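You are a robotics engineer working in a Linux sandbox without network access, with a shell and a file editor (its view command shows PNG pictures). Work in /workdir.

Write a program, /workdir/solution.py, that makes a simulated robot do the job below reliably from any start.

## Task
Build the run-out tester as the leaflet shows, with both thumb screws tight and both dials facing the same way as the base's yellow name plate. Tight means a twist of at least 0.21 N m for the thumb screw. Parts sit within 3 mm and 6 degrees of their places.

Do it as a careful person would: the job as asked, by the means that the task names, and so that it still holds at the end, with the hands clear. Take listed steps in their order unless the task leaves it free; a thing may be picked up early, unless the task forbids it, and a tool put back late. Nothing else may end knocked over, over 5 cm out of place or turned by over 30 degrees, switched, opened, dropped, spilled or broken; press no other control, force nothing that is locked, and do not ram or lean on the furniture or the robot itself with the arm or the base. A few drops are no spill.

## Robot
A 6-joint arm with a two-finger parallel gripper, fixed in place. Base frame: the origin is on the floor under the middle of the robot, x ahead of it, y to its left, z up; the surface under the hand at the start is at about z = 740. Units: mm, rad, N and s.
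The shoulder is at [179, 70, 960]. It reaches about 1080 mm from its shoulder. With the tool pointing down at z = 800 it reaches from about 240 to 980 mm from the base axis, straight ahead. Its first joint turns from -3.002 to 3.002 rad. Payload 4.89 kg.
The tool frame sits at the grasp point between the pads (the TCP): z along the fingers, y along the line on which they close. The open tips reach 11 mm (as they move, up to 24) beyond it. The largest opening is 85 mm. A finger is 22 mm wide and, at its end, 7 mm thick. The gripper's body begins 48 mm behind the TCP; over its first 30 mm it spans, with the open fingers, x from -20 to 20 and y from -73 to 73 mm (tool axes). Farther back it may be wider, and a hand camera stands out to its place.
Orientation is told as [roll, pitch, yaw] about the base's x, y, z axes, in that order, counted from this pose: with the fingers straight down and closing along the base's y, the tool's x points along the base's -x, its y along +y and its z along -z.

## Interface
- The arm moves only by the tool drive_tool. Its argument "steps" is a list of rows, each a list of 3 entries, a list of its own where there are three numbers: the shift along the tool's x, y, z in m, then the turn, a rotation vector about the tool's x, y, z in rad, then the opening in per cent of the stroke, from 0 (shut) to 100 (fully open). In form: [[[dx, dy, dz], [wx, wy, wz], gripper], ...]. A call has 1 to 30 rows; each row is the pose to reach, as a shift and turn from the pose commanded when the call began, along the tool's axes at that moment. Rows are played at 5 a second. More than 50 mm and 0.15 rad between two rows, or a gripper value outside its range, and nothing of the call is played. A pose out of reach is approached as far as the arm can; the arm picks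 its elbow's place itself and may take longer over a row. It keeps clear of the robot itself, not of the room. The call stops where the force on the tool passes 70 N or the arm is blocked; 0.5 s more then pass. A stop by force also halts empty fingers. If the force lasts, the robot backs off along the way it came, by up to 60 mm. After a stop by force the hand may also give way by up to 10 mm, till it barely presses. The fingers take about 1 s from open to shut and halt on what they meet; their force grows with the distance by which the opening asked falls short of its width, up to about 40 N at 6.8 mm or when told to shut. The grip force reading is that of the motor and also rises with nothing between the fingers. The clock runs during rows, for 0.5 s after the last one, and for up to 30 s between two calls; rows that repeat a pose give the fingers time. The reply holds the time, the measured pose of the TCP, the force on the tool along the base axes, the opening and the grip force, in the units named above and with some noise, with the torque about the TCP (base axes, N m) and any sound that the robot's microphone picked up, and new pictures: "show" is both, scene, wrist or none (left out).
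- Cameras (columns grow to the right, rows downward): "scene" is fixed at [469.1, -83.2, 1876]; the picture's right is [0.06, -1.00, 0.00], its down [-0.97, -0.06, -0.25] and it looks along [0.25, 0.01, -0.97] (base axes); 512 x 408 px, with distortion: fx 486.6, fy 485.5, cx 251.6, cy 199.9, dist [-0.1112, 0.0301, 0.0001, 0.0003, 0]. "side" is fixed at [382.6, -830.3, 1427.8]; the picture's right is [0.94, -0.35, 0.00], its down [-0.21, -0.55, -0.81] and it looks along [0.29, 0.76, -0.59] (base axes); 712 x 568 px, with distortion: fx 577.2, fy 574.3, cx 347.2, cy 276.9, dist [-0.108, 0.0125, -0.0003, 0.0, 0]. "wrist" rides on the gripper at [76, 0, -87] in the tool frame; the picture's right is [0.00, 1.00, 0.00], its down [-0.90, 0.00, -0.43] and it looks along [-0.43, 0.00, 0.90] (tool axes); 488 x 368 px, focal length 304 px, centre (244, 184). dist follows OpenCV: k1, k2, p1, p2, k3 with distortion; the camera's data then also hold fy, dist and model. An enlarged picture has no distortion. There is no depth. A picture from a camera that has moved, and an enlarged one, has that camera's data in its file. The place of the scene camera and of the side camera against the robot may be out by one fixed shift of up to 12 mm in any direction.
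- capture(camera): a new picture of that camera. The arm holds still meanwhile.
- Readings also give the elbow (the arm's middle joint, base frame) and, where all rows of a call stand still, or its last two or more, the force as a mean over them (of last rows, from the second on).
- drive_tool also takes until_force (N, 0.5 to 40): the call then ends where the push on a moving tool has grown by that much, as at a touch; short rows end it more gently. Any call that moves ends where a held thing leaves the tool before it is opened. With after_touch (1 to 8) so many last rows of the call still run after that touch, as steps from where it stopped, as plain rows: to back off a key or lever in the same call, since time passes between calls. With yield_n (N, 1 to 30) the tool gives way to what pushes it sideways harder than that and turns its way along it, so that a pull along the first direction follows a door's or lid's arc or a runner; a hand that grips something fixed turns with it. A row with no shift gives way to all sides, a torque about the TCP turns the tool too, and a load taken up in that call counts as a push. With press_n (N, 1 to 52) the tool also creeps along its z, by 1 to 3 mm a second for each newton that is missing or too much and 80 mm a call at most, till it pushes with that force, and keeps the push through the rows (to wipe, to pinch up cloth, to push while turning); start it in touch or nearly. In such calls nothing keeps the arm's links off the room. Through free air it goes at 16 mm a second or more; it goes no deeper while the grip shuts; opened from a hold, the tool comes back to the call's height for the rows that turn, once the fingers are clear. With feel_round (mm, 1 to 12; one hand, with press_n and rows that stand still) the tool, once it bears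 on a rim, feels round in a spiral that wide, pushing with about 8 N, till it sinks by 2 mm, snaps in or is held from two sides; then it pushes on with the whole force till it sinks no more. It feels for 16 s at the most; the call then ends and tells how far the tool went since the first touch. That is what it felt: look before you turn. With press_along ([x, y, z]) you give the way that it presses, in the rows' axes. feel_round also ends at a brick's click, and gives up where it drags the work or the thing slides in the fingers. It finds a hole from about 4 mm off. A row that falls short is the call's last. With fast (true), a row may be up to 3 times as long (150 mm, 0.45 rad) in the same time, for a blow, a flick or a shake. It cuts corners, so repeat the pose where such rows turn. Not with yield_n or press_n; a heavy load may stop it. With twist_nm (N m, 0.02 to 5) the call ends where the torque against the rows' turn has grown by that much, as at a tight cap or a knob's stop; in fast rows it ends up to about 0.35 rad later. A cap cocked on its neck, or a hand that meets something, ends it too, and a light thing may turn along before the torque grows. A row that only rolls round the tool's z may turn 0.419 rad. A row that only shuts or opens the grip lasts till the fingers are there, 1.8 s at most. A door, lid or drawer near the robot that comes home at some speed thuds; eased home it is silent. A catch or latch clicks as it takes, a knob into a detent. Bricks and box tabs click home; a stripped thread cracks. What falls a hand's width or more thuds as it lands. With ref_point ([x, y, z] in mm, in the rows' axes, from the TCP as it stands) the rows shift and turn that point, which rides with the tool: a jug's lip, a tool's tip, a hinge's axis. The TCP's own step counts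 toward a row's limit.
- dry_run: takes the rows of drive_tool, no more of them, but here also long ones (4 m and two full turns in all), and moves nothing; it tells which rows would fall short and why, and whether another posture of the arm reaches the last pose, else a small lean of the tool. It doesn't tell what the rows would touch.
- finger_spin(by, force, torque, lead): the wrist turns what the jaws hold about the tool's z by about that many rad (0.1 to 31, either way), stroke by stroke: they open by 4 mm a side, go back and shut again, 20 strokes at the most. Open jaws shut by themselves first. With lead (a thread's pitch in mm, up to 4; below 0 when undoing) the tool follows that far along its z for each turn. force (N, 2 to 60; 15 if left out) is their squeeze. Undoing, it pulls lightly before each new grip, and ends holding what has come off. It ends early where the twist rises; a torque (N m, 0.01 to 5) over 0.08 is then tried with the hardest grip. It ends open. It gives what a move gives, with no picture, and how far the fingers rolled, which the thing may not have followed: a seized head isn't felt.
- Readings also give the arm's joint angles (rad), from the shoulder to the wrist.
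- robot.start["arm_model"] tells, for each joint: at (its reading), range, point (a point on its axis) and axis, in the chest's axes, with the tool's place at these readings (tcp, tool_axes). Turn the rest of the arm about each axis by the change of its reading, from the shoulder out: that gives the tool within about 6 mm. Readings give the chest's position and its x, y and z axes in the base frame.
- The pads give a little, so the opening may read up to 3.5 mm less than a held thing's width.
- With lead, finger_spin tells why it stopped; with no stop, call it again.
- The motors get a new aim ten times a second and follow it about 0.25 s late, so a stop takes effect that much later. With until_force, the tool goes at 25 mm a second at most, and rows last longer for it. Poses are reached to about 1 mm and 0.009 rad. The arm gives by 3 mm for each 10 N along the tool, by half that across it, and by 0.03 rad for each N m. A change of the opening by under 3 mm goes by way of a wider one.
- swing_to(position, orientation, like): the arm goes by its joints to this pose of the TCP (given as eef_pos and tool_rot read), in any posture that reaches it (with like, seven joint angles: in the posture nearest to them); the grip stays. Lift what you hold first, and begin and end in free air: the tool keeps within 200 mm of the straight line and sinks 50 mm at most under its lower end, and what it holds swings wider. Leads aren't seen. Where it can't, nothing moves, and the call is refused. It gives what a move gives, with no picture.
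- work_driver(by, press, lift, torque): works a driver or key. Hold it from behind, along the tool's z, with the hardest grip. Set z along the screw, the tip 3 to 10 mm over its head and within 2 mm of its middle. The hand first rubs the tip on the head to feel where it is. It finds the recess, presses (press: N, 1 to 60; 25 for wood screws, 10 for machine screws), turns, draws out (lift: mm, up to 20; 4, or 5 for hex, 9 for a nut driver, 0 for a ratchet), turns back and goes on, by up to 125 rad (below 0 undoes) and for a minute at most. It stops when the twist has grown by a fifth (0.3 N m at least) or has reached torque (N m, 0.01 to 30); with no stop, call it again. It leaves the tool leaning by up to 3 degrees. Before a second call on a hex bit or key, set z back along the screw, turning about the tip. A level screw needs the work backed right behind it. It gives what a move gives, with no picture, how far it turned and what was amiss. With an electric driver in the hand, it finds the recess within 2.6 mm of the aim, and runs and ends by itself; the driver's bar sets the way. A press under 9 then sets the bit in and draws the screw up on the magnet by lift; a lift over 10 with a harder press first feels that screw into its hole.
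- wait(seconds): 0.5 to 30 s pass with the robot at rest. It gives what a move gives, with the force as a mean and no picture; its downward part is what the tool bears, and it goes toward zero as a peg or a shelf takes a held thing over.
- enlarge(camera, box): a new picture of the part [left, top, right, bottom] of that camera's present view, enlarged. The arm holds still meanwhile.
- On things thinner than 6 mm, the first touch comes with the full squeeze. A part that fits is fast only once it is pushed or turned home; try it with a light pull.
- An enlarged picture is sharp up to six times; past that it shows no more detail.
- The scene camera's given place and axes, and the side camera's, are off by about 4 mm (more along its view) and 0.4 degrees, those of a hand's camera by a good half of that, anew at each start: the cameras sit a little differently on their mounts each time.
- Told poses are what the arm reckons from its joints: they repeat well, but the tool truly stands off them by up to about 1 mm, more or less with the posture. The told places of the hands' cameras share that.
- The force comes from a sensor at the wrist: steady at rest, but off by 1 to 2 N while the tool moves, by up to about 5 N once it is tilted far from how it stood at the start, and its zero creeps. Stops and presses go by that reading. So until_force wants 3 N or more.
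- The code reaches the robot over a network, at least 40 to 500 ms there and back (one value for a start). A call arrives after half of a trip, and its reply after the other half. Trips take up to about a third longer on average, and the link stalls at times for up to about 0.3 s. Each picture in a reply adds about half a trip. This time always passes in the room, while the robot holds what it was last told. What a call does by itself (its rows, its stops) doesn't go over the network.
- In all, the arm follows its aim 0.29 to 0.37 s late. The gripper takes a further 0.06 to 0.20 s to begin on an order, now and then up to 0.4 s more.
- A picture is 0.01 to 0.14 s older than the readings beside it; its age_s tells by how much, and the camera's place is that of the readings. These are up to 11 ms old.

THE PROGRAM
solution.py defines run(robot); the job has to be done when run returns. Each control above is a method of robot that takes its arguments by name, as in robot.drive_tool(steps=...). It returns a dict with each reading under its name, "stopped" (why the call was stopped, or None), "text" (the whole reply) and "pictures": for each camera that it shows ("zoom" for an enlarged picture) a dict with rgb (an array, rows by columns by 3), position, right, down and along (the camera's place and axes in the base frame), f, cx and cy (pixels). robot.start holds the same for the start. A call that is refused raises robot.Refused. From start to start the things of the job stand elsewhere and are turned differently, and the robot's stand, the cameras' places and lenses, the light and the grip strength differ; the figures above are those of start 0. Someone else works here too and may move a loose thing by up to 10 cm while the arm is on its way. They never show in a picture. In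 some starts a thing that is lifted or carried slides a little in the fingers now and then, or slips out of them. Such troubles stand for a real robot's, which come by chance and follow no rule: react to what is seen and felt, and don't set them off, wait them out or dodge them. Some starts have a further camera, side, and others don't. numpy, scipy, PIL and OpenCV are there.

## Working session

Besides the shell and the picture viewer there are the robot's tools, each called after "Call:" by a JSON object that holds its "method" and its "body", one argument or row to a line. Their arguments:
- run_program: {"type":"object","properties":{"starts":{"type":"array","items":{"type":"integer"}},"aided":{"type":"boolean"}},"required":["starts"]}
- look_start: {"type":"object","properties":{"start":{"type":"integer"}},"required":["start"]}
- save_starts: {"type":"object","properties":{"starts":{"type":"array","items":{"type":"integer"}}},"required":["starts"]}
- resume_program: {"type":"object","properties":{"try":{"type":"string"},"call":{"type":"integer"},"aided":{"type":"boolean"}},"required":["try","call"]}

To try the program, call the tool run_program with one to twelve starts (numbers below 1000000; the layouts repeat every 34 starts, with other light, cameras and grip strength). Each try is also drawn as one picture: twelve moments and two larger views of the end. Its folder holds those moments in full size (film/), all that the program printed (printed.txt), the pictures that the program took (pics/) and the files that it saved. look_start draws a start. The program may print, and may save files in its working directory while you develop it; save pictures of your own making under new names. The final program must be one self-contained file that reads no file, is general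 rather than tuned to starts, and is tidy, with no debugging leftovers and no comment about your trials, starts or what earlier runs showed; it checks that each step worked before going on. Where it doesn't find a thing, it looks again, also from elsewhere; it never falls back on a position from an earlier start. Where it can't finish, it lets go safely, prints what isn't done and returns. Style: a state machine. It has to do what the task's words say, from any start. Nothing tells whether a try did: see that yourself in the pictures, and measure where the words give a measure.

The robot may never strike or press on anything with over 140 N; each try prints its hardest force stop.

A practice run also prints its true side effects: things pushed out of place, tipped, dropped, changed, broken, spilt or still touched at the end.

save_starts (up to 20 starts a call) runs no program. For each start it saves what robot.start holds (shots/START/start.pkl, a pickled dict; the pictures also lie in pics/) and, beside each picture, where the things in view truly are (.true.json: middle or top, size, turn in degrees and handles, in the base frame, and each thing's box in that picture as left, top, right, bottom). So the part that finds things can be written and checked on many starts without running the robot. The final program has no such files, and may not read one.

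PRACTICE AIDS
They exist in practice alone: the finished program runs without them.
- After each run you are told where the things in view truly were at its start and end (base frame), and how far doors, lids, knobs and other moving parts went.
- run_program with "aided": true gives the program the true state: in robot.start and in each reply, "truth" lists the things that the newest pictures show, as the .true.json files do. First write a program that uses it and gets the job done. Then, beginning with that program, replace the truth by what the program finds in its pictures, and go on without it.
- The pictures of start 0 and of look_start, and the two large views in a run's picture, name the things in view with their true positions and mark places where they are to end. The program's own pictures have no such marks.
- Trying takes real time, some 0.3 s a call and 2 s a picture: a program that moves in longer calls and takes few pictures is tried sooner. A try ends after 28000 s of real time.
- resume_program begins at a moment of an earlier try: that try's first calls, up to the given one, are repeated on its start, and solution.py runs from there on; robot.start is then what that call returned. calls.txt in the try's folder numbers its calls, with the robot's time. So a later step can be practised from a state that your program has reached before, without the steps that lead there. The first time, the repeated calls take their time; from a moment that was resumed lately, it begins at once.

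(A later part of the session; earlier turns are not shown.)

```bash
cd /workdir && cat src/g_job.py
```

```text
# ---------------------------------------------------------------- the job

PARK = pose([200, -380, 1090], rot(-1.2 * EZ) @ TOOL_DOWN)
# What is on the table, in the order in which it is best told apart.
STOCK = {BASE: 1, BRIDGE: 1, SCREW_RACK: 1, PIN_RACK: 1, CRADLE: 1, DIAL: 2, VEE: 2, SCREW: 2,
         COLLAR: 2, PIN: 1, STOP: 1, BUSH: 2, PILLAR: 2, BAR: 1, DOWEL: 4}
LEVEL, LEVEL_TURN = (2, 2, 0.01), (1e-4, 1e-4, 0.03)
THREAD_PITCH, THREAD_LENGTH, TIGHT = 1.25, 9.0, 0.3


@dataclass(eq=False)
class Seat:
    """A part's place on the base. The part slides into it by depth, and the fingers stay over floor."""
    shape: Shape
    place: np.ndarray
    depth: float
    floor: float
    mate: "Seat" = None
    part: Thing = None
    setbacks: int = 0


def leaflet_steps():
    """The seats in the leaflet's order."""
    ends, sides = (-PILLAR_X, PILLAR_X), (-BUSH_X, BUSH_X)
    bridge = Seat(BRIDGE, pose([0, 0, 86]), 8, 75)
    collars = [Seat(COLLAR, pose([x, 0, 95]), 3, 98, bridge) for x in ends]
    bushes = [Seat(BUSH, pose([x, 0, 87]), 11, 98, bridge) for x in sides]
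    return [*(Seat(DOWEL, pose([x, y, 13]), 14, BASE_TOP) for x, y in DOWEL_HOLES),
            *(Seat(VEE, pose([x, 0, BASE_TOP]), 18, BASE_TOP) for x in (-66, 66)),
            Seat(STOP, pose([STOP_X, 0, 13]), 14, BASE_TOP),
            Seat(BAR, pose([-87, 0, 59.5], lying(0)), 18, BASE_TOP),
            *(Seat(PILLAR, pose([x, 0, BASE_TOP - SOCKET_DEPTH]), SOCKET_DEPTH, BASE_TOP) for x in ends),
            bridge, *collars,
            *(Seat(SCREW, pose([x, 0, 21]), 87, 108, collar) for x, collar in zip(ends, collars)),
            Seat(PIN, pose([0, 0, 65.5]), 32.5, 98, bridge), *bushes,
            *(Seat(DIAL, pose([x, 0, 65]), 42, 98, bush) for x, bush in zip(sides, bushes))]


class Stuck(Exception):
    """The job cannot go on."""


class Job:
    """A state machine: each state is a method that returns the next one."""

    def __init__(self, robot):
        self.arm, self.seats, self.things = Arm(robot), leaflet_steps(), []
        self.base = self.table = self.gain = self.scene_error = None
        self.seat = self.part = self.move = self.in_hand = self.aside = None
        self.rejected = []

    # ------------------------------------------------------------ helpers

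    def room(self, *without):
        held = self.part if self.in_hand is not None else None
        return Room(self.arm.linkage, [t for t in self.things if t not in without and t is not held])

    def loose(self, shape):
        return [t for t in self.things if t.shape is shape and not t.built]

    def missing(self):
        return [s for s, count in STOCK.items() if sum(t.shape is s for t in self.things) < count]

    def screens(self, *without):
        return [(t.shape, t.T) for t in self.things if t not in without]

    def travel(self, T, opening=None):
        """Goes to a pose by a way that clears everything. Tells whether it got there."""
        arm = self.arm
        held = None if self.in_hand is None else (self.part.shape, self.in_hand)
        width = max(arm.width, opening or 0)
        poses = self.room().route(arm.q, arm.linkage.joints(T), width, held)
        if poses is None:
            return False
        arm.opening = arm.opening if opening is None else opening
        done = arm.drive([*poses[:-1], T], rest=2)
        arm.settle()
        return done

    def look_from(self, target, distance, slant, avoid=None):
        T = self.room(self.part).viewpoint(target, distance, slant, self.arm.mount, self.arm.q, STROKE, avoid)
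        return T is not None and self.travel(T, STROKE)

    def move_base(self, T):
        change = T @ inv(self.base.T)
        for thing in self.things:
            thing.T = change @ thing.T if thing.built else thing.T

    def seat_pose(self, seat):
        T = self.base.T @ seat.place
        if seat.mate:
            mate, nominal = seat.mate.part.T, self.base.T @ seat.mate.place
            point = apply(mate @ inv(nominal), T[:3, 3]) if seat.mate.shape is BRIDGE else mate[:3, 3]
            T = pose([*point[:2], T[2, 3]], T[:3, :3])
        return T

    def seat_site(self, room):
        seat = self.seat
        return Site(room, seat.shape, self.seat_pose(seat), LEAVING, self.base.T[2, 3] + seat.floor, seat.depth + 45)

    def holding(self):
        return self.move.width - 4.5 < self.arm.width < self.move.width + 3

    def setback(self, what):
        print(f"{self.seat.shape.name}: {what}")
        self.seat.setbacks += 1
        if self.seat.setbacks > 10:
            raise Stuck(what)

    def lose(self, what):
        """Gives up what is known of the part's place."""
        self.setback(what)
        self.things.remove(self.part)
        self.part = self.in_hand = None
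        return self.survey

    # ------------------------------------------------------------ finding things

    def survey(self):
        """Maps the table with the scene camera."""
        self.travel(PARK, STROKE)
        view = self.arm.scene_map()
        if self.scene_error is None:
            self.calibrate(view)
        view.T = self.scene_error @ view.T
        chart = Chart(view)
        leaflet = Thing(LEAFLET, chart.find_leaflet().T)
        chart.explain(leaflet)
        self.table = chart.table_outline()
        chart.keep_to(self.table)
        base = chart.find(BASE, rest_rotations(BASE))
        if base.score > 0.4 and gap(base.T, self.base.T)[0] > 3:
            self.move_base(base.T)
        self.things = [leaflet] + [t for t in self.things if t.built]
        for thing in self.things[1:]:
            chart.explain(thing)
        self.take_stock(chart)
        return self.choose

    def take_stock(self, chart):
        """Adds the missing things that a chart shows."""
        for shape in STOCK:
            def allowed(T):
                return all(s is not shape or norm(apply(T, shape.middle) - p) > 10 for s, p in self.rejected)

            while shape in self.missing():
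                found = chart.find(shape, rest_rotations(shape), allowed)
                if found.score < 0.28:
                    break
                self.things.append(Thing(shape, found.T))
                chart.explain(self.things[-1])

    def calibrate(self, scene):
        """Finds the errors of both cameras' given places from pictures of the base."""
        arm, chart = self.arm, Chart(scene)
        leaflet = Thing(LEAFLET, chart.find_leaflet().T)
        chart.explain(leaflet)
        seen = fit(BASE, chart.find(BASE, rest_rotations(BASE)).T, [scene], (5, 5, 20), LEVEL_TURN)
        self.base = Thing(BASE, pose([*seen.T[:2, 3], TABLE_Z], seen.T[:3, :3]), True)
        self.things, views = [leaflet, self.base], []
        outward = azimuth(seen.T[:3, 3] - arm.linkage.shoulder)
        for height, yaw in ((260, -1.7), (260, 0), (260, 1.7), (135, 1.7), (135, 0), (135, -1.7)):
            if self.travel(pose(self.base.T[:3, 3] + height * EZ, rot((outward + yaw) * EZ) @ TOOL_DOWN)):
                views.append(arm.photo())
        poses = [self.base.T @ turn(a * DEG * EZ) for a in (-1, 0, 1)]
        rough = search(BASE, poses, [Responses(v, 3.0) for v in views[:3]], 35, 1.5)[0]
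        error, (found,) = fit_mount([(BASE, rough.T, views, True)], 5.0)
        if found.score < 0.3:
            raise Stuck("the base was not found")
        arm.mount, self.base.T = arm.mount @ error, found.T
        self.scene_error = found.T @ inv(seen.T)
        self.gain = in_standard_colours(views[1], self.things, None)[1]

    # ------------------------------------------------------------ choosing

    def choose(self):
        """Picks the next seat and a part for it."""
        self.seat = next((s for s in self.seats if s.part is None), None)
        if self.seat is None:
            return self.finish
        parts = self.loose(self.seat.shape)
        if not parts:
            self.setback("not found")
            return self.survey
        self.part = self.part if self.part in parts else min(parts, key=lambda t: (len(self.burdens(t)), norm(t.middle - self.base.middle)))
        self.aside = False
        return self.look

    def burdens(self, part):
        """The loose parts that lie on a part."""
        above = (part.points[::2, None] + np.outer(np.arange(4, 60, 3), EZ)).reshape(-1, 3)
        return [t for t in self.things if t is not part and t.shape in GRIPS and not t.built
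                and norm(t.middle - part.middle) < t.shape.radius + part.shape.radius + 60 and t.middle[2] > part.middle[2] - 2
                and t.shape.inside(apply(inv(t.T), above), -1.0).sum() > 3]

    def look(self):
        """Measures the part with the hand camera."""
        arm, part, shape = self.arm, self.part, self.part.shape
        if not self.look_from(part.middle, 210 + 0.5 * shape.radius, 0):
            return self.lose("no view of it")
        view, self.gain = in_standard_colours(arm.photo(part.points, 28), self.things, self.gain)
        chart = Chart(view)
        for thing in self.things:
            if thing is not part and norm(thing.middle - part.middle) < thing.shape.radius + shape.radius + 70:
                chart.explain(thing)
        found = chart.find(shape, rest_rotations(shape))
        if found.score < 0.25:
            self.rejected.append((shape, part.middle))
            return self.lose("it is not where it was")
        found = fit(shape, found.T, [view], LEVEL, LEVEL_TURN, 1.5)
        part.T = found.T
        if found.score < 0.45 or self.room(part).tree.query(part.points)[0].min() < 7:
            if self.look_from(part.middle, 210 + 0.5 * shape.radius, 40 * DEG, unit(part.middle - view.eye)):
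                views = [view, arm.photo(np.vstack([part.points, part.points + 25 * EZ]), 15)]
                for v in views:
                    v.screens += self.screens(part)
                plain, leaning = fit(shape, part.T, views, LEVEL, LEVEL_TURN, 1.5), fit_leaning(shape, part.T, views)
                part.T = (leaning if leaning.score > plain.score + 0.07 else plain).T
        return self.plan

    def plan(self):
        """Chooses a grasp for the seat, or else for a free spot on the table."""
        part = self.part
        burdens = self.burdens(part)
        if burdens:
            self.part, self.aside = burdens[0], True
            return self.look
        room = self.room(part)
        source, target = Site(room, part.shape, part.T, TAKING), None if self.aside else self.seat_site(room)
        self.move = target and best_move(source, target)
        if not self.move or self.move.cost > 9:
            cost, staging = staging_move(source, target, self.table)
            if staging and (not self.move or cost + 1 < self.move.cost):
                self.move, self.aside = staging, True
        if self.move:
            return self.pick
        self.setback("no grasp")
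        neighbours = [t for t in room.things if t.shape in GRIPS and not t.built]
        self.part, self.aside = min(neighbours, key=lambda t: cKDTree(t.points).query(part.points)[0].min()), True
        return self.look

    # ------------------------------------------------------------ moving a part

    def pick(self):
        """Checks the part's place from just above, grips it and lifts it."""
        arm, part, take = self.arm, self.part, self.move.take
        if not self.travel(shifted(take.T, STANDOFF * EZ), take.opening):
            return self.lose("no way to it")
        view = arm.photo(part.points)
        found = fit(part.shape, part.T, [view], (2, 2, 0.1), LEVEL_TURN, 2.5, self.screens(part))
        if found.score < 0.3:
            self.setback("it has moved")
            return self.look
        T, held = found.T @ inv(part.T) @ take.T, inv(take.T) @ part.T
        part.T = found.T
        arm.line(shifted(T, 35 * EZ), rest=0)
        arm.line(T, 4.0, until_force=6)
        if gap(arm.T, T)[0] > 2.5:
            self.setback("the fingers met something")
            arm.rise(STANDOFF)
            return self.look
        held = shifted(held, (inv(arm.T) @ T)[:3, 3] * [1, 0, 1])
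        arm.grip(0)
        if not self.holding():
            self.setback("the grip failed")
            arm.grip(take.opening)
            arm.rise(STANDOFF)
            return self.look
        self.in_hand = held
        arm.rise(STANDOFF)
        return self.carry if self.holding() else self.lose("it slipped out")

    def carry(self):
        """Brings the part over its target, and checks that the base is where it was."""
        arm, room = self.arm, self.room()
        site = Site(room, self.part.shape, self.move.target, LEAVING) if self.aside else self.seat_site(room)
        self.leave = site.stance(self.move.grasp)
        if self.leave.T is None:
            raise Stuck("no room at the seat")
        depth = 0 if self.aside else self.seat.depth
        arrived = self.travel(shifted(self.leave.T, (depth + 45) * EZ))
        if not self.holding():
            return self.lose("it slipped out")
        if not arrived:
            self.setback("no way to the seat")
            return self.carry
        if not self.aside:
            view = arm.photo()
            view.screens += self.screens(self.part, self.base) + [(self.part.shape, arm.T @ self.in_hand)]
            found = fit(BASE, self.base.T, [view], (3, 3, 0.01), LEVEL_TURN, 4.0)
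            if found.score < 0.3:
                raise Stuck("the base has moved")
            self.move_base(found.T)
        return self.aim

    def measure_in_hand(self, view):
        """Finds where the part sits between the fingers."""
        arm, shape, held = self.arm, self.part.shape, self.in_hand
        own = View(view.rgb, arm.mount, view.f, view.centre, [(view.screens[0][0], np.eye(4))])
        found = fit(shape, held, [own], (1, 0.2, 1), (0.02, 0.06, 0.02), 2.0)
        if found.score < 0.45:
            grip = (tip_reach(self.move.width) - 7) * EZ
            starts = [shifted(turned_about(held, grip, rot(a * DEG * EY)), [x, 0, z])
                      for x, z, a in product((-6, -3, 0, 3, 6), (-3, 0, 3, 6), (-16, -8, 0, 8, 16))]
            other = max((fit(shape, T, [own], (2, 0.2, 2), (0.02, 0.08, 0.02), 2.0) for T in starts), key=lambda f: f.score)
            found = other if other.score > found.score + 0.1 else found
        return found

    def tool_for(self, target):
        """The tool's pose that puts the held part at a target, turned as little as may be from the present."""
        now, shape = self.arm.T @ self.in_hand, self.part.shape
        T = min(twins(shape, target), key=lambda P: gap(P, now)[1])
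        if shape.round:
            T = pose(T[:3, 3], align(now[:3, 2], T[:3, 2]) @ now[:3, :3])
        return T @ inv(self.in_hand)

    def aim(self):
        """Measures part and seat in one picture, close to each other."""
        arm, seat, part = self.arm, self.seat, self.part
        target, depth = (self.move.target, 0) if self.aside else (self.seat_pose(seat), seat.depth)
        arm.line(shifted(self.tool_for(target), (depth + 16) * EZ), 12.0, rest=2)
        arm.settle()
        if not self.holding():
            return self.lose("it slipped out")
        now = arm.T @ self.in_hand
        points = apply(now, part.shape.points)
        view = arm.photo(np.vstack([points, points[points[:, 2] < points[:, 2].min() + 3] - 22 * EZ]), 12)
        found = self.measure_in_hand(view)
        if found.score > 0.25:
            self.in_hand = found.T
        if self.aside:
            return self.put_down
        mate = seat.mate.part if seat.mate else self.base
        view.screens += self.screens(part, mate) + [(part.shape, arm.T @ self.in_hand)]
        found = fit(mate.shape, mate.T, [view], (0.7, 0.7, 0.01), (1e-4, 1e-4, 0.002), 2.0)
        if found.score > 0.3 and seat.mate:
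            mate.T = found.T
        elif found.score > 0.3:
            self.move_base(found.T)
        return self.insert

    def let_go(self):
        arm = self.arm
        self.part.T, self.in_hand = arm.T @ self.in_hand, None
        arm.grip(self.leave.opening)
        arm.rise(STANDOFF)

    def put_down(self):
        arm, T = self.arm, self.tool_for(self.move.target)
        arm.line(shifted(T, 5 * EZ), 5.0)
        arm.line(shifted(T, -3 * EZ), 1.0, until_force=3)
        self.let_go()
        self.part.T = resting(self.part.shape, self.move.target[:3, :3], self.part.middle, TABLE_Z)
        return self.choose

    def insert(self):
        """Slides the part into its seat and pushes it home."""
        arm, seat = self.arm, self.seat
        T = self.tool_for(self.seat_pose(seat))
        arm.line(shifted(T, (seat.depth + 4) * EZ), 5.0)
        arm.line(shifted(T, -6 * EZ), 2.0, until_force=8)
        short = arm.T[2, 3] - T[2, 3]
        if short > seat.depth - 3 and short > 1.5:
            arm.press(15, feel_round=4)
        else:
            arm.press(15)
        self.let_go()
        return self.check

    def check(self):
        """Looks whether the part sits in its seat."""
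        seat, part = self.seat, self.part
        T = self.seat_pose(seat)
        view = self.arm.photo(apply(T, part.shape.points))
        found = max((fit(part.shape, shifted(T, z * EZ), [view], (0.5, 0.5, 3), 0.01, 2.0, self.screens(part))
                     for z in (-4, 0, 4, 8)), key=lambda f: f.score)
        if found.score < 0.3:
            return self.lose("it is not in its seat")
        part.T, part.built, seat.part = pose([*found.T[:2, 3], T[2, 3]], T[:3, :3]), True, part
        return self.tighten if seat.shape is SCREW else self.choose

    def tighten(self):
        """Grips the screw's head from above and turns it down until it is tight."""
        arm, part = self.arm, self.part
        head = apply(part.T, 110 * EZ) + (tip_reach(29.6) - 7) * EZ
        T = pose(head, rot((azimuth(head - arm.linkage.shoulder) - 0.2) * EZ) @ TOOL_DOWN)
        self.travel(shifted(T, 40 * EZ), 42)
        arm.line(T, 4.0, until_force=6)
        for _ in range(4):
            arm.spin(by=31, force=15, torque=TIGHT, lead=THREAD_PITCH)
            if "tight" in arm.text:
                break
        arm.rise(STANDOFF)
        part.T = shifted(part.T, -THREAD_LENGTH * EZ)
        return self.choose

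    def finish(self):
        self.travel(PARK, STROKE)
        print("The run-out tester is built.")


def run(robot):
    job = Job(robot)
    state = job.survey
    try:
        while state:
            state = state()
    except Stuck as trouble:
        print(f"Stopped: {trouble}.")
```

```bash
cd /workdir && cat dev/hooks.py dev/brief.py dev/show.py dev/util.py dev/build.py; cat /tmp/cfg.py; nproc; free -g
```

```text
# ======================= development instrumentation (not part of the final program)
import pickle as _pk, time as _tm, os as _os, traceback as _tb, sys as _sys
np.set_printoptions(precision=2, suppress=True, linewidth=200)
_log = None; _N = dict(calls=0, photo=0, t0=_tm.time()); _JOB = [None]
def LOG(*a):
    global _log
    if _log is None: _log = open('log.txt', 'w')
    _log.write(' '.join(('%.2f' % x) if isinstance(x, (float, np.floating)) else str(x) for x in a) + '\n'); _log.flush()
_STD = ('time_s', 'eef_pos', 'tool_rot', 'contact_force', 'ft_torque', 'width', 'gripper_force', 'joint angles', 'elbow', 'chest position', 'chest axes')
class _Proxy:
    def __init__(s, r): s.r = r; s.start = r.start; s.truth = None
    def __getattr__(s, name):
        if name == 'Refused': return s.r.Refused
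        def call(**k):
            _N['calls'] += 1
            r = getattr(s.r, name)(**k)
            if r.get('truth'): s.truth = r['truth']
            if 'eef_pos' in r:
                extra = [l for l in r['text'].split('\n') if l.split(':')[0] not in _STD and l.strip() and not l.startswith(('mean force','joints allow'))]
                LOG('   #%d' % _N['calls'], name[:5], len(k.get('steps', [])), {a: b for a, b in k.items() if a not in ('steps', 'press_along')} or '', 't%.0f' % r['time_s'], r['eef_pos'], 'F', r['contact_force'], *(['T', r['ft_torque']] if name != 'drive_tool' else []), 'w', r['width'], (r['stopped'] or '').replace('the force on the tool changed by as much as was asked; the commanded pose now lies on the row\'s line, as far along as the tool got','TOUCH'), extra or '')
            return r
        return call
_fit = fit
_items = []
def fit(shape, T, views, *a, **k):
    f = _fit(shape, T, views, *a, **k)
    who = _sys._getframe(1).f_code.co_name
    if who == '<genexpr>' and _sys._getframe(2).f_code.co_name == 'check': who = 'check'
    if who not in ('explain_patch', '<genexpr>', '<listcomp>'):
        LOG('   fit', who, shape.name, 'score', f.score, 'n', f.samples, 'moved', apply(f.T, shape.middle) - apply(T, shape.middle), 'rot', rotvec(f.T[:3, :3] @ T[:3, :3].T) / DEG, 'at', apply(f.T, shape.middle))
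        _items.append((shape.name, f.T, f.score, [(getattr(v, 'tag', None) or _TAG.get(id(v.rgb)), v.T) for v in views], who))
    return f
_TAG = {}; _KEEP = []
_photo = Arm.photo
def _photo2(self, *a, **k):
    v = _photo(self, *a, **k); _N['photo'] += 1; v.tag = 'p%03d' % _N['photo']; _TAG[id(v.rgb)] = v.tag; _KEEP[:] = _KEEP[-8:] + [v.rgb]
    _os.makedirs('views', exist_ok=True)
    cv2.imwrite('views/%s.png' % v.tag, v.rgb[..., ::-1])
    j = _JOB[0]
    _pk.dump(dict(T=v.T, f=v.f, centre=v.centre, tool=self.T, width=self.width, opening=self.opening, in_hand=j.in_hand, gain=j.gain, things=[(t.shape.name, t.T, t.built, t is j.part) for t in j.things], truth=self.robot.truth), open('views/%s.pkl' % v.tag, 'wb'))
    LOG('   photo', v.tag, '#%d' % _N['calls'], 'f', round(v.f)); return v
Arm.photo = _photo2
_isc = in_standard_colours
def in_standard_colours(view, *a):
    v, g = _isc(view, *a); v.tag = getattr(view, 'tag', None); return v, g
_map = Arm.scene_map
def _map2(self):
    v = _map(self); _N['photo'] += 1; v.tag = 'p%03d' % _N['photo']; _os.makedirs('views', exist_ok=True)
    cv2.imwrite('views/%s.png' % v.tag, np.clip(v.rgb[..., ::-1], 0, 255).astype(np.uint8))
    _pk.dump(dict(T=v.T, f=v.f, centre=v.centre, truth=self.robot.truth, scene=True, error=_JOB[0].scene_error), open('views/%s.pkl' % v.tag, 'wb')); LOG('   map', v.tag); return v
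Arm.scene_map = _map2
_find = Chart.find
def _find2(self, shape, *a):
    f = _find(self, shape, *a); LOG('   find', shape.name, f.score, apply(f.T, shape.middle), 'z', f.T[:3, 2]); return f
Chart.find = _find2
_lean = fit_leaning
def fit_leaning(shape, T, views):
    f = _lean(shape, T, views); LOG('   leaning', f.score, 'moved', apply(f.T, shape.middle) - apply(T, shape.middle), 'rot', rotvec(f.T[:3, :3] @ T[:3, :3].T) / DEG)
    _items.append((shape.name, f.T, f.score, [(getattr(v, 'tag', None), v.T) for v in views], 'leaning')); return f
def _wrap(name):
    f = getattr(Job, name)
    def g(self):
        _JOB[0] = self
        LOG('==', name, self.seat and '%d:%s' % (self.seats.index(self.seat), self.seat.shape.name), self.part and self.part.shape.name, 'aside' if self.aside else '', 'call', _N['calls'], 'real %.0f' % (_tm.time() - _N['t0']))
        _os.makedirs('states', exist_ok=True)
        if name in ('choose', 'insert', 'tighten', 'look'): _pk.dump(_dump(self), open('states/%04d_%s.pkl' % (_N['calls'], name), 'wb'))
        if STOP_AT(self, name): return None
        try: nxt = f(self)
        finally: _pk.dump(_items, open('fits.pkl', 'wb'))
        if name == 'plan' and self.move:
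            m = self.move; LOG('   move cost', m.cost, 'w', m.width, 'open', m.take.opening, 'take', m.take.cost, 'tilt %.0f' % (angle_between(m.take.T[:3, 2], -EZ) / DEG), 'G', grasps_of(self.part.shape)[0][m.grasp][:3, 2:].T.ravel(), 'aside' if self.aside else '')
        return nxt
    g.__name__ = name; setattr(Job, name, g)
_SH = {s.name: s for s in [*STOCK, LEAFLET]}
def _dump(j):
    ix = lambda t: j.things.index(t) if t in j.things else None
    d = {k: v for k, v in j.__dict__.items() if k not in ('arm', 'seats', 'things', 'base', 'seat', 'part', 'rejected', 'move', 'leave')}
    flat = lambda o: o and {k: (flat(v) if isinstance(v, Stance) else v) for k, v in o.__dict__.items()}
    return dict(d=d, things=[dict(t.__dict__, shape=t.shape.name) for t in j.things], base=ix(j.base), part=ix(j.part), seat=j.seat and j.seats.index(j.seat), seats=[ix(s.part) for s in j.seats],
                move=flat(j.move), leave=flat(getattr(j, 'leave', None)), arm={k: getattr(j.arm, k) for k in ('goal', 'opening', 'in_step', 'mount')}, lens=(j.arm.lens.rgb.shape, j.arm.lens.f, j.arm.lens.centre), q=j.arm.q)
def _restore(j, s):
    j.__dict__.update(s['d']); j.things = [Thing(**dict(t, shape=_SH[t['shape']])) for t in s['things']]
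    at = lambda i: None if i is None else j.things[i]
    j.base, j.part, j.seat = at(s['base']), at(s['part']), None if s['seat'] is None else j.seats[s['seat']]
    for seat, i in zip(j.seats, s['seats']): seat.part = at(i)
    j.move = s['move'] and Move(**dict(s['move'], take=Stance(**s['move']['take']))); j.leave = s['leave'] and Stance(**s['leave'])
    j.arm.__dict__.update(s['arm']); j.arm.lens = View(np.zeros(s['lens'][0], np.uint8), np.eye(4), *s['lens'][1:])
STATES = [n for n in ('survey', 'sweep', 'choose', 'look', 'plan', 'pick', 'carry', 'aim', 'put_down', 'insert', 'check', 'tighten', 'finish', 'inspect', 'push', 'find_base', 'give_up', 'drag') if hasattr(Job, n)]
for _n in STATES: _wrap(_n)
_sb = Job.setback
def _sb2(self, what): LOG('!! setback', what); return _sb(self, what)
Job.setback = _sb2
STOP_AT = lambda job, name: False
RESUME = None
_run = run
def run(robot):
    try:
        if not RESUME: return _run(_Proxy(robot))
        first = _pk.load(open('/workdir/shots/0/start.pkl', 'rb')); p = _Proxy(robot); p.start = dict(first, **{k: v for k, v in robot.start.items() if k != 'pictures'})
        job = Job(p); _restore(job, _pk.load(open(RESUME, 'rb'))); state = getattr(job, RESUME[:-4].split('/')[-1][5:]); _N['calls'] = int(RESUME.split('/')[-1][:4])
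        while state: state = state()
    except Exception:
        LOG(_tb.format_exc()); print(_tb.format_exc()[-600:])
"""brief.py run_dir [from_seat]: one line per part move"""
import sys,re
for d in sys.argv[1:]:
    print('#####',d); out='';chk=[]
    L=open(f'/workdir/runs/{d}/log.txt').read().split('\n'); st=''
    def nums(s): return re.findall(r'-?\d+\.?\d*(?:e-?\d+)?',s)
    def vec(l,key): return ','.join('%.1f'%float(x) for x in nums(l.split(key)[1].split(']')[0]))
    for i,l in enumerate(L):
        w=l.split()
        if not w: continue
        if chk and not l.startswith('   fit check'):
            out+=' chk%.2f z%s'%max(chk); chk=[]
        if w[0]=='==':
            st=w[1]
            if st in('look','survey','finish','sweep','inspect','give_up'):
                if out: print(out)
                out='%s %s #%s r%s'%(st[:6],' '.join(w[2:-4]).replace('None',''),w[-3],w[-1])
            elif st not in('plan','pick','carry','aim','check','choose'): out+=' '+st[:3].upper()
        elif w[0]=='!!': out+=' !!'+' '.join(w[2:])
        elif w[0]=='fit':
            sc=float(l.split('score')[1].split()[0])
            if w[1]=='check': chk.append((sc,vec(l,' at ').split(',')[2]))
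            elif w[1]=='measure_in_hand': out+=' hand%.2f(%s;%s)'%(sc,vec(l,'moved'),vec(l,'rot').split(',')[1])
            elif w[1] in('pick','aim'): out+=' %s%.2f(%s)'%(w[1][0],sc,','.join(vec(l,'moved').split(',')[:2]))
            else: out+=' %s%.2f'%(w[1][0],sc)
        elif w[0]=='leaning': out+=' lean'+w[1]
        elif w[0]=='find' and st=='look': out+=' f'+re.search(r' (-?\d\.\d\d) ',l).group(1)
        elif w[0]=='move': out+=' cost%s t%s'%(w[2],l.split('tilt')[1].split()[0])+(' ASIDE' if 'aside' in l else '')
        elif w[0][0]=='#':
            if 'feel' in l: out+=' FEEL'
            if st in('insert',) and ('press_n' in l or 'until' in l): out+=' z%s F(%s)'%(nums(l.split('[')[1])[2],vec(l,' F '))
            tail=l.split(' w ')[1].split(' ',1)[1].strip() if ' w ' in l else ''
            if tail and 'TOUCH' not in tail: out+=' {%s}'%tail[:170]
        elif w[0] in('Traceback','File') or 'Error' in l: out+='\n'+l
    print(out)
"""show.py run tag... : saved views with the last fit drawn on them"""
from util import *
SH={s.name:s for s in [*STOCK,LEAFLET]}
def view(run,tag):
    d=pickle.load(open(f'/workdir/runs/{run}/views/{tag}.pkl','rb')); rgb=cv2.imread(f'/workdir/runs/{run}/views/{tag}.png')[...,::-1].copy()
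    v=View(rgb,d['T'],d['f'],d['centre'])
    if d.get('scene'):
        v.rgb=rgb.astype(np.float32)
        if d['error'] is not None: v.T=d['error']@v.T
    else: v.screens=[(hand_shape(round(d['width']+1.5*(d['opening']<d['width']-3))),d['tool'])]
    v.d=d; v.things=[Thing(SH[n],T,b) for n,T,b,_ in d.get('things',[])]; v.part=next((t for t,x in zip(v.things,d.get('things',[])) if x[3]),None)
    return v
def drawn(run,tag,plain=False):
    v=view(run,tag); im=np.clip(v.rgb,0,255).astype(np.uint8); best={}
    im=(255*(im/255.)**0.75).astype(np.uint8)
    for name,T,score,views,who in pickle.load(open(f'/workdir/runs/{run}/fits.pkl','rb')):
        for t,VT in views:
            if t==tag and (name not in best or score>best[name][0] or who not in('check','leaning')): best[name]=(score,T,VT)
    for name,(score,T,VT) in ({} if plain else best).items():
        w=View(v.rgb,VT,v.f,v.centre,[(s,inv(v.T@inv(VT))@P) for s,P in v.screens] if gap(VT,v.T)[0]>50 else v.screens)
        p=Probe(w,SH[name],T,1)
        for (a,b),k in zip(p.uv,p.support(T)): cv2.circle(im,(int(a*8-4),int(b*8-4)),8,(0,255,0) if k>.4 else (255,0,255),-1,cv2.LINE_AA,3)
    cv2.putText(im,run[4:]+' '+tag+' '+' '.join('%.2f'%b[0] for b in best.values()),(3,14),0,.5,(255,255,0),1)
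    return im
if __name__=='__main__':
    ims=[]
    for a in sys.argv[1:]:
        if '_start' in a: run=a
        else: ims.append(drawn(run,'p%03d'%int(a.strip('p')),a.endswith('p')))
    sheet(ims,'/tmp/a.png',1480)
import pickle,glob,json,os,sys,time
sys.path.insert(0,'/workdir/dev')
from lib import *
np.set_printoptions(precision=2,suppress=True,linewidth=160)
def load(f,E=np.eye(4)):
    c=pickle.load(open(f,'rb'))
    R=Rotation.from_matrix(np.c_[c['right'],c['down'],c['along']]).as_matrix()
    v=View(c['rgb'],pose(c['position'],R)@E,c['f'],(c['cx'],c['cy'])); v.raw=c; return v
def overlay(v,items,scale=2,crop=True,label='',pad=15):
    im=cv2.resize(v.rgb,None,fx=scale,fy=scale,interpolation=cv2.INTER_CUBIC); al=[]
    for shape,T in items:
        p=Probe(v,shape,T,1); s=p.support(T); al.append(p.uv)
        for (u,w),k in zip(p.uv*scale,s): cv2.circle(im,(int(u*8-4),int(w*8-4)),8,(0,255,0) if k>.4 else (255,0,255),-1,cv2.LINE_AA,3)
    al=np.vstack(al)
    if crop and len(al):
        lo=np.maximum((al.min(0)-pad)*scale,0).astype(int); hi=((al.max(0)+pad)*scale).astype(int); im=im[lo[1]:hi[1],lo[0]:hi[0]].copy()
    cv2.putText(im,label,(3,12),0,.45,(255,255,0),1); return im
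def sheet(ims,out,width=1500):
    rows=[[]];x=0
    for m in ims:
        if x+m.shape[1]>width and rows[-1]: rows.append([]);x=0
        rows[-1].append(m);x+=m.shape[1]+2
    W=np.zeros((sum(max(m.shape[0] for m in r)+2 for r in rows),max(sum(m.shape[1]+2 for m in r) for r in rows),3),np.uint8);y=0
    for r in rows:
        x=0
        for m in r: W[y:y+m.shape[0],x:x+m.shape[1]]=m;x+=m.shape[1]+2
        y+=max(m.shape[0] for m in r)+2
    cv2.imwrite(out,W[...,::-1])
"""usage: build.py [extra.py ...]  -> solution.py (src/*.py + extras)"""
import glob,sys
src=''.join(open(f).read() for f in sorted(glob.glob('/workdir/src/*.py')))
open('/workdir/dev/lib.py','w').write(src)
if len(sys.argv)>1:
    open('/workdir/solution.py','w').write(src+''.join('\n\n'+open(f).read() for f in sys.argv[1:] if f!='final'))

2
               total        used        free      shared  buff/cache   available
Mem:               3           0           3           0           0           3
Swap:              0           0           0
```

```bash
cd /workdir && sed -i 's/if tail and .TOUCH. not in tail: out+=/tail=re.sub(r"\\[.hardest press of base[^\\]]*\\]","",tail).strip()\n            if tail and "TOUCH" not in tail: out+=/' dev/brief.py && python3 dev/brief.py 009_start3 009_start5 | cut -c1-420; ls runs/009_start3 runs/009_start3/states | head -80; ls start0 start0/pics
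```

```text
##### 009_start3
survey   #0 r0 c0.61
look 0:dowel dowel #34 r126 f0.80 l0.80 cost3.42 t8 p0.88(0.2,-0.3) c0.57 hand0.66(0.2,-0.2,-0.1;-0.0) a0.70(-0.1,0.2) INS z796.4 F(0.2,0.8,0.8) z795.7 F(-3.3,0.8,13.5) chk0.78 z769.2
look 1:dowel dowel #54 r176 f0.78 l0.78 cost1.51 t0 p0.70(0.0,-0.2) c0.54 hand0.70(0.0,-0.2,0.1;0.1) a0.65(-0.4,0.2) INS z798.0 F(0.4,0.8,1.4) z797.5 F(-0.8,0.0,13.7) chk0.78 z770.0
look 2:dowel dowel #73 r231 f0.79 l0.78 cost1.42 t0 p0.72(-0.4,-0.2) c0.61 hand0.69(-0.2,-0.2,0.1;0.0) a0.64(-0.1,0.0) INS z798.1 F(0.8,0.1,0.8) z797.5 F(-0.5,1.0,15.1) chk0.77 z770.0
look 3:dowel dowel #92 r287 f0.80 l0.72 cost1.42 t0 p0.65(-0.4,-0.0) c0.53 hand0.68(0.3,-0.2,0.2;0.1) a0.63(0.1,-0.1) INS z798.1 F(0.6,0.3,1.0) z797.7 F(-2.4,1.2,13.4) chk0.79 z769.6
look 4:vee block vee block #111 r331 f0.65 l0.58 !!no grasp
look 4:vee block bridge aside #113 r337 f0.76 l0.74 cost0.17 t0 ASIDE p0.63(0.1,0.6) hand0.64(0.8,0.0,2.9;-0.2) PUT
look 4:vee block vee block #128 r376 f0.71 l0.58 !!no grasp
look 4:vee block orange pin aside #130 r382 f0.75 l0.75 cost0.30 t15 ASIDE p0.66(-1.4,0.8) hand0.73(-1.2,0.1,2.4;-0.6) PUT
look 4:vee block vee block #148 r416 f0.65 l0.58 !!no grasp
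look 4:vee block pillar aside #150 r421 f0.79 l0.64 cost0.00 t0 ASIDE p0.63(0.2,-0.1) hand0.71(-0.1,0.1,0.2;0.4) PUT
look 4:vee block vee block #165 r446 f0.68 l0.60 !!no grasp
look 4:vee block thumb screw aside #167 r450 f0.56 l0.42 l0.42 lean0.45 cost1.75 t1 ASIDE p0.53(0.7,0.9) hand0.52(0.5,0.0,0.5;0.8) PUT
look 4:vee block vee block #184 r499 f0.66 l0.59 !!no grasp
look 4:vee block vee block aside #186 r505 f0.72 l0.69 cost3.94 t60 ASIDE p0.67(0.1,-0.2) {stopped in row 10: the arm was blocked (forearm on something outside); the commanded pose is now the measured one ['the forearm leant on something, up to 71 N', 'hardest } !!the fingers met something
look 4:vee block vee block aside #194 r524 f0.71 l0.73 cost4.06 t38 ASIDE p0.64(-0.6,0.0) hand0.61(-0.2,-0.1,0.2;-0.1) PUT
look 4:vee block vee block #210 r567 f0.78 l0.74 cost2.46 t37 p0.87(0.2,-0.2) c0.68 hand0.87(-0.2,0.0,0.3;-1.7) a0.27(-0.1,0.3) INS z801.6 F(-1.6,0.0,-3.0) z800.7 F(-7.2,-0.9,12.6) chk0.78 z783.6
look 5:vee block vee block #229 r619 f0.74 l0.63 !!no grasp
look 5:vee block end stop aside #231 r625 f0.81 l0.77 cost0.00 t0 ASIDE p0.66(-0.5,-0.1) hand0.69(-0.3,0.1,0.7;0.4) PUT
look 5:vee block vee block #246 r657 f0.66 l0.58 !!no grasp
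look 5:vee block end stop aside #248 r662 f0.76 l0.70 cost0.00 t0 ASIDE p0.70(0.1,0.0) hand0.68(-0.1,0.0,0.8;0.5) PUT
look 5:vee block vee block #263 r689 f0.66 l0.59 !!no grasp
look 5:vee block end stop aside #265 r696 f0.75 l0.69 cost0.00 t0 ASIDE p0.70(0.1,0.2) hand0.69(-0.3,-0.1,0.7;0.2) PUT
look 5:vee block vee block #280 r723 f0.66 l0.59 !!no grasp
look 5:vee block end stop aside #282 r729 f0.76 l0.72 cost0.00 t0 ASIDE p0.69(-0.1,0.3) hand0.69(-0.4,-0.0,0.6;0.2) PUT
look 5:vee block vee block #297 r757 f0.65 l0.59 !!no grasp
look 5:vee block end stop aside #299 r764 f0.74 l0.71 cost0.00 t0 ASIDE p0.70(0.2,-0.1) hand0.69(-0.1,0.2,0.7;0.1) PUT
look 5:vee block vee block #314 r793 f0.66 l0.61 !!no grasp
look 5:vee block end stop aside #316 r799 f0.77 l0.71 cost0.00 t0 ASIDE p0.69(0.2,-0.1) hand0.68(-0.4,0.0,0.8;0.2) PUT
look 5:vee block vee block #331 r831 f0.67 l0.59 !!no grasp
look 5:vee block end stop aside #333 r837 f0.76 l0.73 cost0.00 t0 ASIDE p0.69(-0.1,0.2) hand0.69(-0.7,0.1,0.1;0.1) PUT
look 5:vee block vee block #348 r870 f0.64 l0.58 !!no grasp
look 5:vee block end stop aside #350 r877 f0.76 l0.71 cost0.00 t0 ASIDE p0.69(0.2,-0.1) hand0.69(-0.4,0.2,0.8;-0.1) PUT
look 5:vee block vee block #365 r909 f0.66 l0.60 !!no grasp
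look 5:vee block end stop aside #367 r917 f0.74 l0.71 cost0.00 t0 ASIDE p0.69(0.0,0.2) hand0.69(-0.3,0.1,0.6;0.1) PUT
look 5:vee block vee block #382 r947 f0.67 l0.62 !!no grasp
look 5:vee block end stop aside #384 r955 f0.74 l0.69 cost0.00 t0 ASIDE p0.70(-0.0,0.3) hand0.68(-0.7,0.1,0.6;0.1) PUT
look 5:vee block vee block #399 r988 f0.67 l0.59 !!no grasp
##### 009_start5
survey   #0 r0 c0.56
look 0:dowel dowel #36 r123 f0.74 l0.75 cost1.42 t0 p0.73(-1.0,-0.8) c0.60 hand0.65(0.1,-0.2,0.4;-0.3) a0.67(0.0,-0.1) INS z797.5 F(0.9,0.3,0.9) z794.3 F(-2.0,1.0,12.9) chk0.77 z768.4
look 1:dowel dowel #55 r167 f0.73 l0.76 cost1.42 t0 p0.75(-0.3,-0.8) c0.55 hand0.67(0.7,0.1,-0.2;-0.7) a0.72(0.0,0.2) INS z810.2 F(0.7,0.7,0.2) FEEL z794.2 F(0.2,-0.3,1.5) {stopped in row 7: it sank and bears again, or is held from two sides; the commanded pose is now the measured one ['the tool went since the first touch: [0.1, 1.2, -4.2]',} chk0.72 z768.5
look 2:dowel dowel #74 r224 f0.72 l0.65 cost1.42 t0 p0.66(-1.1,-1.0) c0.63 hand0.67(0.3,0.1,-0.3;-0.8) a0.69(0.5,-0.2) INS z797.6 F(0.3,0.5,0.8) z794.6 F(-2.5,2.0,12.5) chk0.78 z767.4
look 3:dowel dowel #93 r278 f0.74 l0.74 cost1.42 t0 p0.73(-0.6,-0.9) c0.54 hand0.65(0.4,0.1,0.1;-0.8) a0.71(-0.2,-0.2) INS z798.0 F(0.2,0.0,0.8) z795.2 F(-3.1,2.0,12.8) chk0.77 z767.4
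look 4:vee block vee block #112 r324 f0.64 l0.68 cost0.02 t0 p0.56(-0.3,-0.1) c0.64 hand0.72(-1.1,0.0,2.1;-0.0) a0.70(0.2,-0.2) INS z802.3 F(0.9,0.7,-2.5) z802.2 F(-2.8,1.5,11.3) chk0.71 z780.8
look 5:vee block vee block #131 r379 f0.57 l0.61 cost0.10 t0 p0.53(-0.1,-0.1) c0.58 hand0.72(-1.4,0.0,1.1;0.1) a0.70(0.3,0.1) INS z801.5 F(0.5,0.5,-1.1) z801.4 F(-2.1,2.3,10.4) chk0.72 z781.3
look 6:end stop end stop #150 r435 f0.73 l0.68 cost0.07 t0 p0.70(-0.9,0.8) c0.50 hand0.65(0.3,-0.2,0.4;-0.7) a0.50(0.2,-0.1) INS z817.4 F(1.1,0.9,0.6) z817.2 F(-3.0,2.3,15.8) chk0.82 z781.8
look 7:test bar test bar #169 r489 f0.78 l0.75 l0.71 lean0.74 cost6.02 t7 p0.71(-0.9,1.3) !!the fingers met something
look 7:test bar test bar #178 r514 f0.77 l0.71 l0.72 lean0.74 cost6.09 t7 p0.71(-0.4,1.4) !!the fingers met something
look 7:test bar test bar #187 r542 f0.77 l0.72 l0.73 lean0.74 cost6.03 t7 p0.71(-0.4,1.4) !!the fingers met something
look 7:test bar test bar #196 r569 f0.76 l0.71 l0.71 lean0.73 cost6.05 t7 p0.68(-0.3,1.2) !!the fingers met something
look 7:test bar test bar #205 r600 f0.77 l0.72 l0.73 lean0.75 cost6.06 t7 p0.68(-0.4,1.5) !!the fingers met something
look 7:test bar test bar #214 r628 f0.77 l0.73 l0.63 lean0.72 cost5.07 t1 p0.70(-0.3,-2.0) !!the fingers met something
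look 7:test bar test bar #223 r656 f0.78 l0.72 l0.74 lean0.74 cost6.03 t7 p0.70(-0.3,1.2) !!the fingers met something
look 7:test bar test bar #232 r685 f0.77 l0.73 l0.72 lean0.74 cost6.07 t7 p0.68(-0.1,1.4) !!the fingers met something
look 7:test bar test bar #241 r714 f0.76 l0.72 l0.72 lean0.73 cost5.99 t7 p0.70(-0.4,1.1) !!the fingers met something
look 7:test bar test bar #250 r748 f0.78 l0.72 l0.70 lean0.74 cost5.97 t7 p0.70(-0.4,1.4) !!the fingers met something
look 7:test bar test bar #259 r783 f0.76 l0.72 l0.66 lean0.73 cost6.01 t7 p0.71(-0.5,1.5) !!the fingers met something
runs/009_start3:
calls.txt
film
film.png
fits.pkl
log.txt
pics
printed.txt
solution.py
states
views

runs/009_start3/states:
0034_choose.pkl
0034_look.pkl
0047_insert.pkl
0054_choose.pkl
0054_look.pkl
0066_insert.pkl
0073_choose.pkl
0073_look.pkl
0085_insert.pkl
0092_choose.pkl
0092_look.pkl
0104_insert.pkl
0111_choose.pkl
0111_look.pkl
0113_look.pkl
0128_choose.pkl
0128_look.pkl
0130_look.pkl
0148_choose.pkl
0148_look.pkl
0150_look.pkl
0165_choose.pkl
0165_look.pkl
0167_look.pkl
0184_choose.pkl
0184_look.pkl
0186_look.pkl
0194_look.pkl
0210_choose.pkl
0210_look.pkl
0222_insert.pkl
0229_choose.pkl
0229_look.pkl
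0231_look.pkl
0246_choose.pkl
0246_look.pkl
0248_look.pkl
0263_choose.pkl
0263_look.pkl
0265_look.pkl
0280_choose.pkl
0280_look.pkl
0282_look.pkl
0297_choose.pkl
0297_look.pkl
0299_look.pkl
0314_choose.pkl
0314_look.pkl
0316_look.pkl
0331_choose.pkl
0331_look.pkl
0333_look.pkl
0348_choose.pkl
0348_look.pkl
0350_look.pkl
0365_choose.pkl
0365_look.pkl
0367_look.pkl
0382_choose.pkl
0382_look.pkl
0384_look.pkl
0399_choose.pkl
0399_look.pkl
start0:
pics

start0/pics:
000_scene.json
000_scene.png
000_side.json
000_side.png
000_wrist.json
000_wrist.png
```

View /workdir/start0/pics/000_side.png

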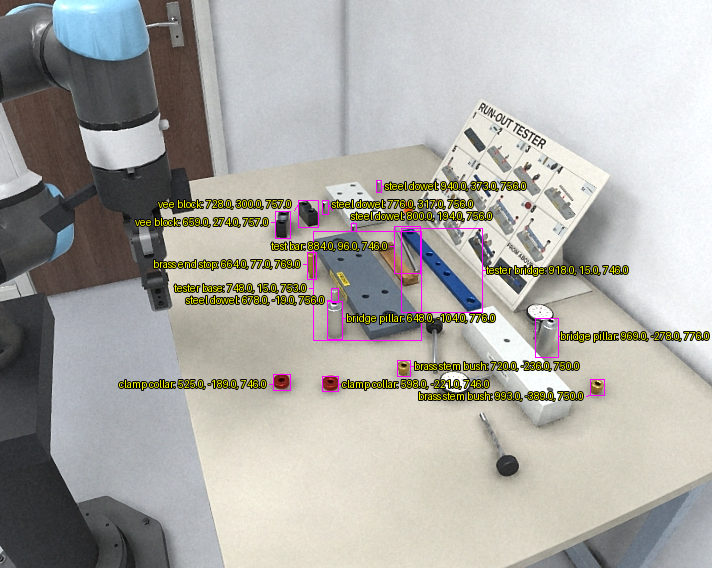

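```bash
cd /workdir && ls runs; ls runs/001*/pics runs/002*/pics runs/003*/pics runs/004*/pics 2>/dev/null | head -120 | tr '\n' ' '; ls /tmp/*.png
```

```text
002_start0
003_start0
004_start0
005_start1
005_start18
005_start2
005_start3
005_start6
005_start9
006_start2
007_start2
007_start4
008_start3
009_start0
009_start3
009_start5
009_start8
runs/002_start0/pics: 000_scene.json 000_scene.png 000_side.json 000_side.png 000_wrist.json 000_wrist.png 001_zoom.json 001_zoom.png  runs/003_start0/pics: 000_scene.json 000_scene.png 000_side.json 000_side.png 000_wrist.json 000_wrist.png 001_zoom.json 001_zoom.png 002_zoom.json 002_zoom.png 003_zoom.json 003_zoom.png 004_zoom.json 004_zoom.png 005_zoom.json 005_zoom.png 006_zoom.json 006_zoom.png 007_zoom.json 007_zoom.png 008_zoom.json 008_zoom.png 009_zoom.json 009_zoom.png 010_zoom.json 010_zoom.png 011_zoom.json 011_zoom.png  runs/004_start0/pics: 000_scene.json 000_scene.png 000_side.json 000_side.png 000_wrist.json 000_wrist.png 002_wrist.json 002_wrist.png 003_zoom.json 003_zoom.png 004_zoom.json 004_zoom.png 007_zoom.json 007_zoom.png 009_zoom.json 009_zoom.png 011_zoom.json 011_zoom.png 014_zoom.json 014_zoom.png 016_zoom.json 016_zoom.png 019_zoom.json 019_zoom.png 021_zoom.json 021_zoom.png 024_zoom.json 024_zoom.png 026_zoom.json 026_zoom.png 030_wrist.json 030_wrist.png 031_zoom.json 031_zoom.png 033_wrist.json 033_wrist.png 034_zoom.json 034_zoom.png 037_wrist.json 037_wrist.png 038_zoom.json 038_zoom.png 040_wrist.json 040_wrist.png 041_zoom.json 041_zoom.png /tmp/a.png
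/tmp/b.png
/tmp/m0.png
/tmp/m1.png
```

```bash
cd /workdir && python3 dev/mont.py /tmp/a.png 6 0.5 runs/003_start0/pics/00[1-9]_zoom.png runs/003_start0/pics/01*_zoom.png runs/004_start0/pics/0{03,04,07,09,11,14,16,19,21,24,26}_zoom.png runs/004_start0/pics/002_wrist.png; cat dev/mont.py
```

```text
import sys
from PIL import Image, ImageDraw
def mont(files,out,cols=3,scale=1.0):
    ims=[Image.open(f).convert('RGB') for f in files]
    ims=[m.resize((int(m.width*scale),int(m.height*scale)),Image.LANCZOS) if scale!=1 else m for m in ims]
    w=max(m.width for m in ims);h=max(m.height for m in ims)
    W=Image.new('RGB',(w*cols,h*((len(ims)+cols-1)//cols)))
    for i,m in enumerate(ims):
        ImageDraw.Draw(m).text((3,3),files[i].split('/')[-1][:-4],fill=(255,0,255)); W.paste(m,((i%cols)*w,(i//cols)*h))
    W.save(out)
if __name__=='__main__':
    mont(sys.argv[4:],sys.argv[1],int(sys.argv[2]),float(sys.argv[3]))
```

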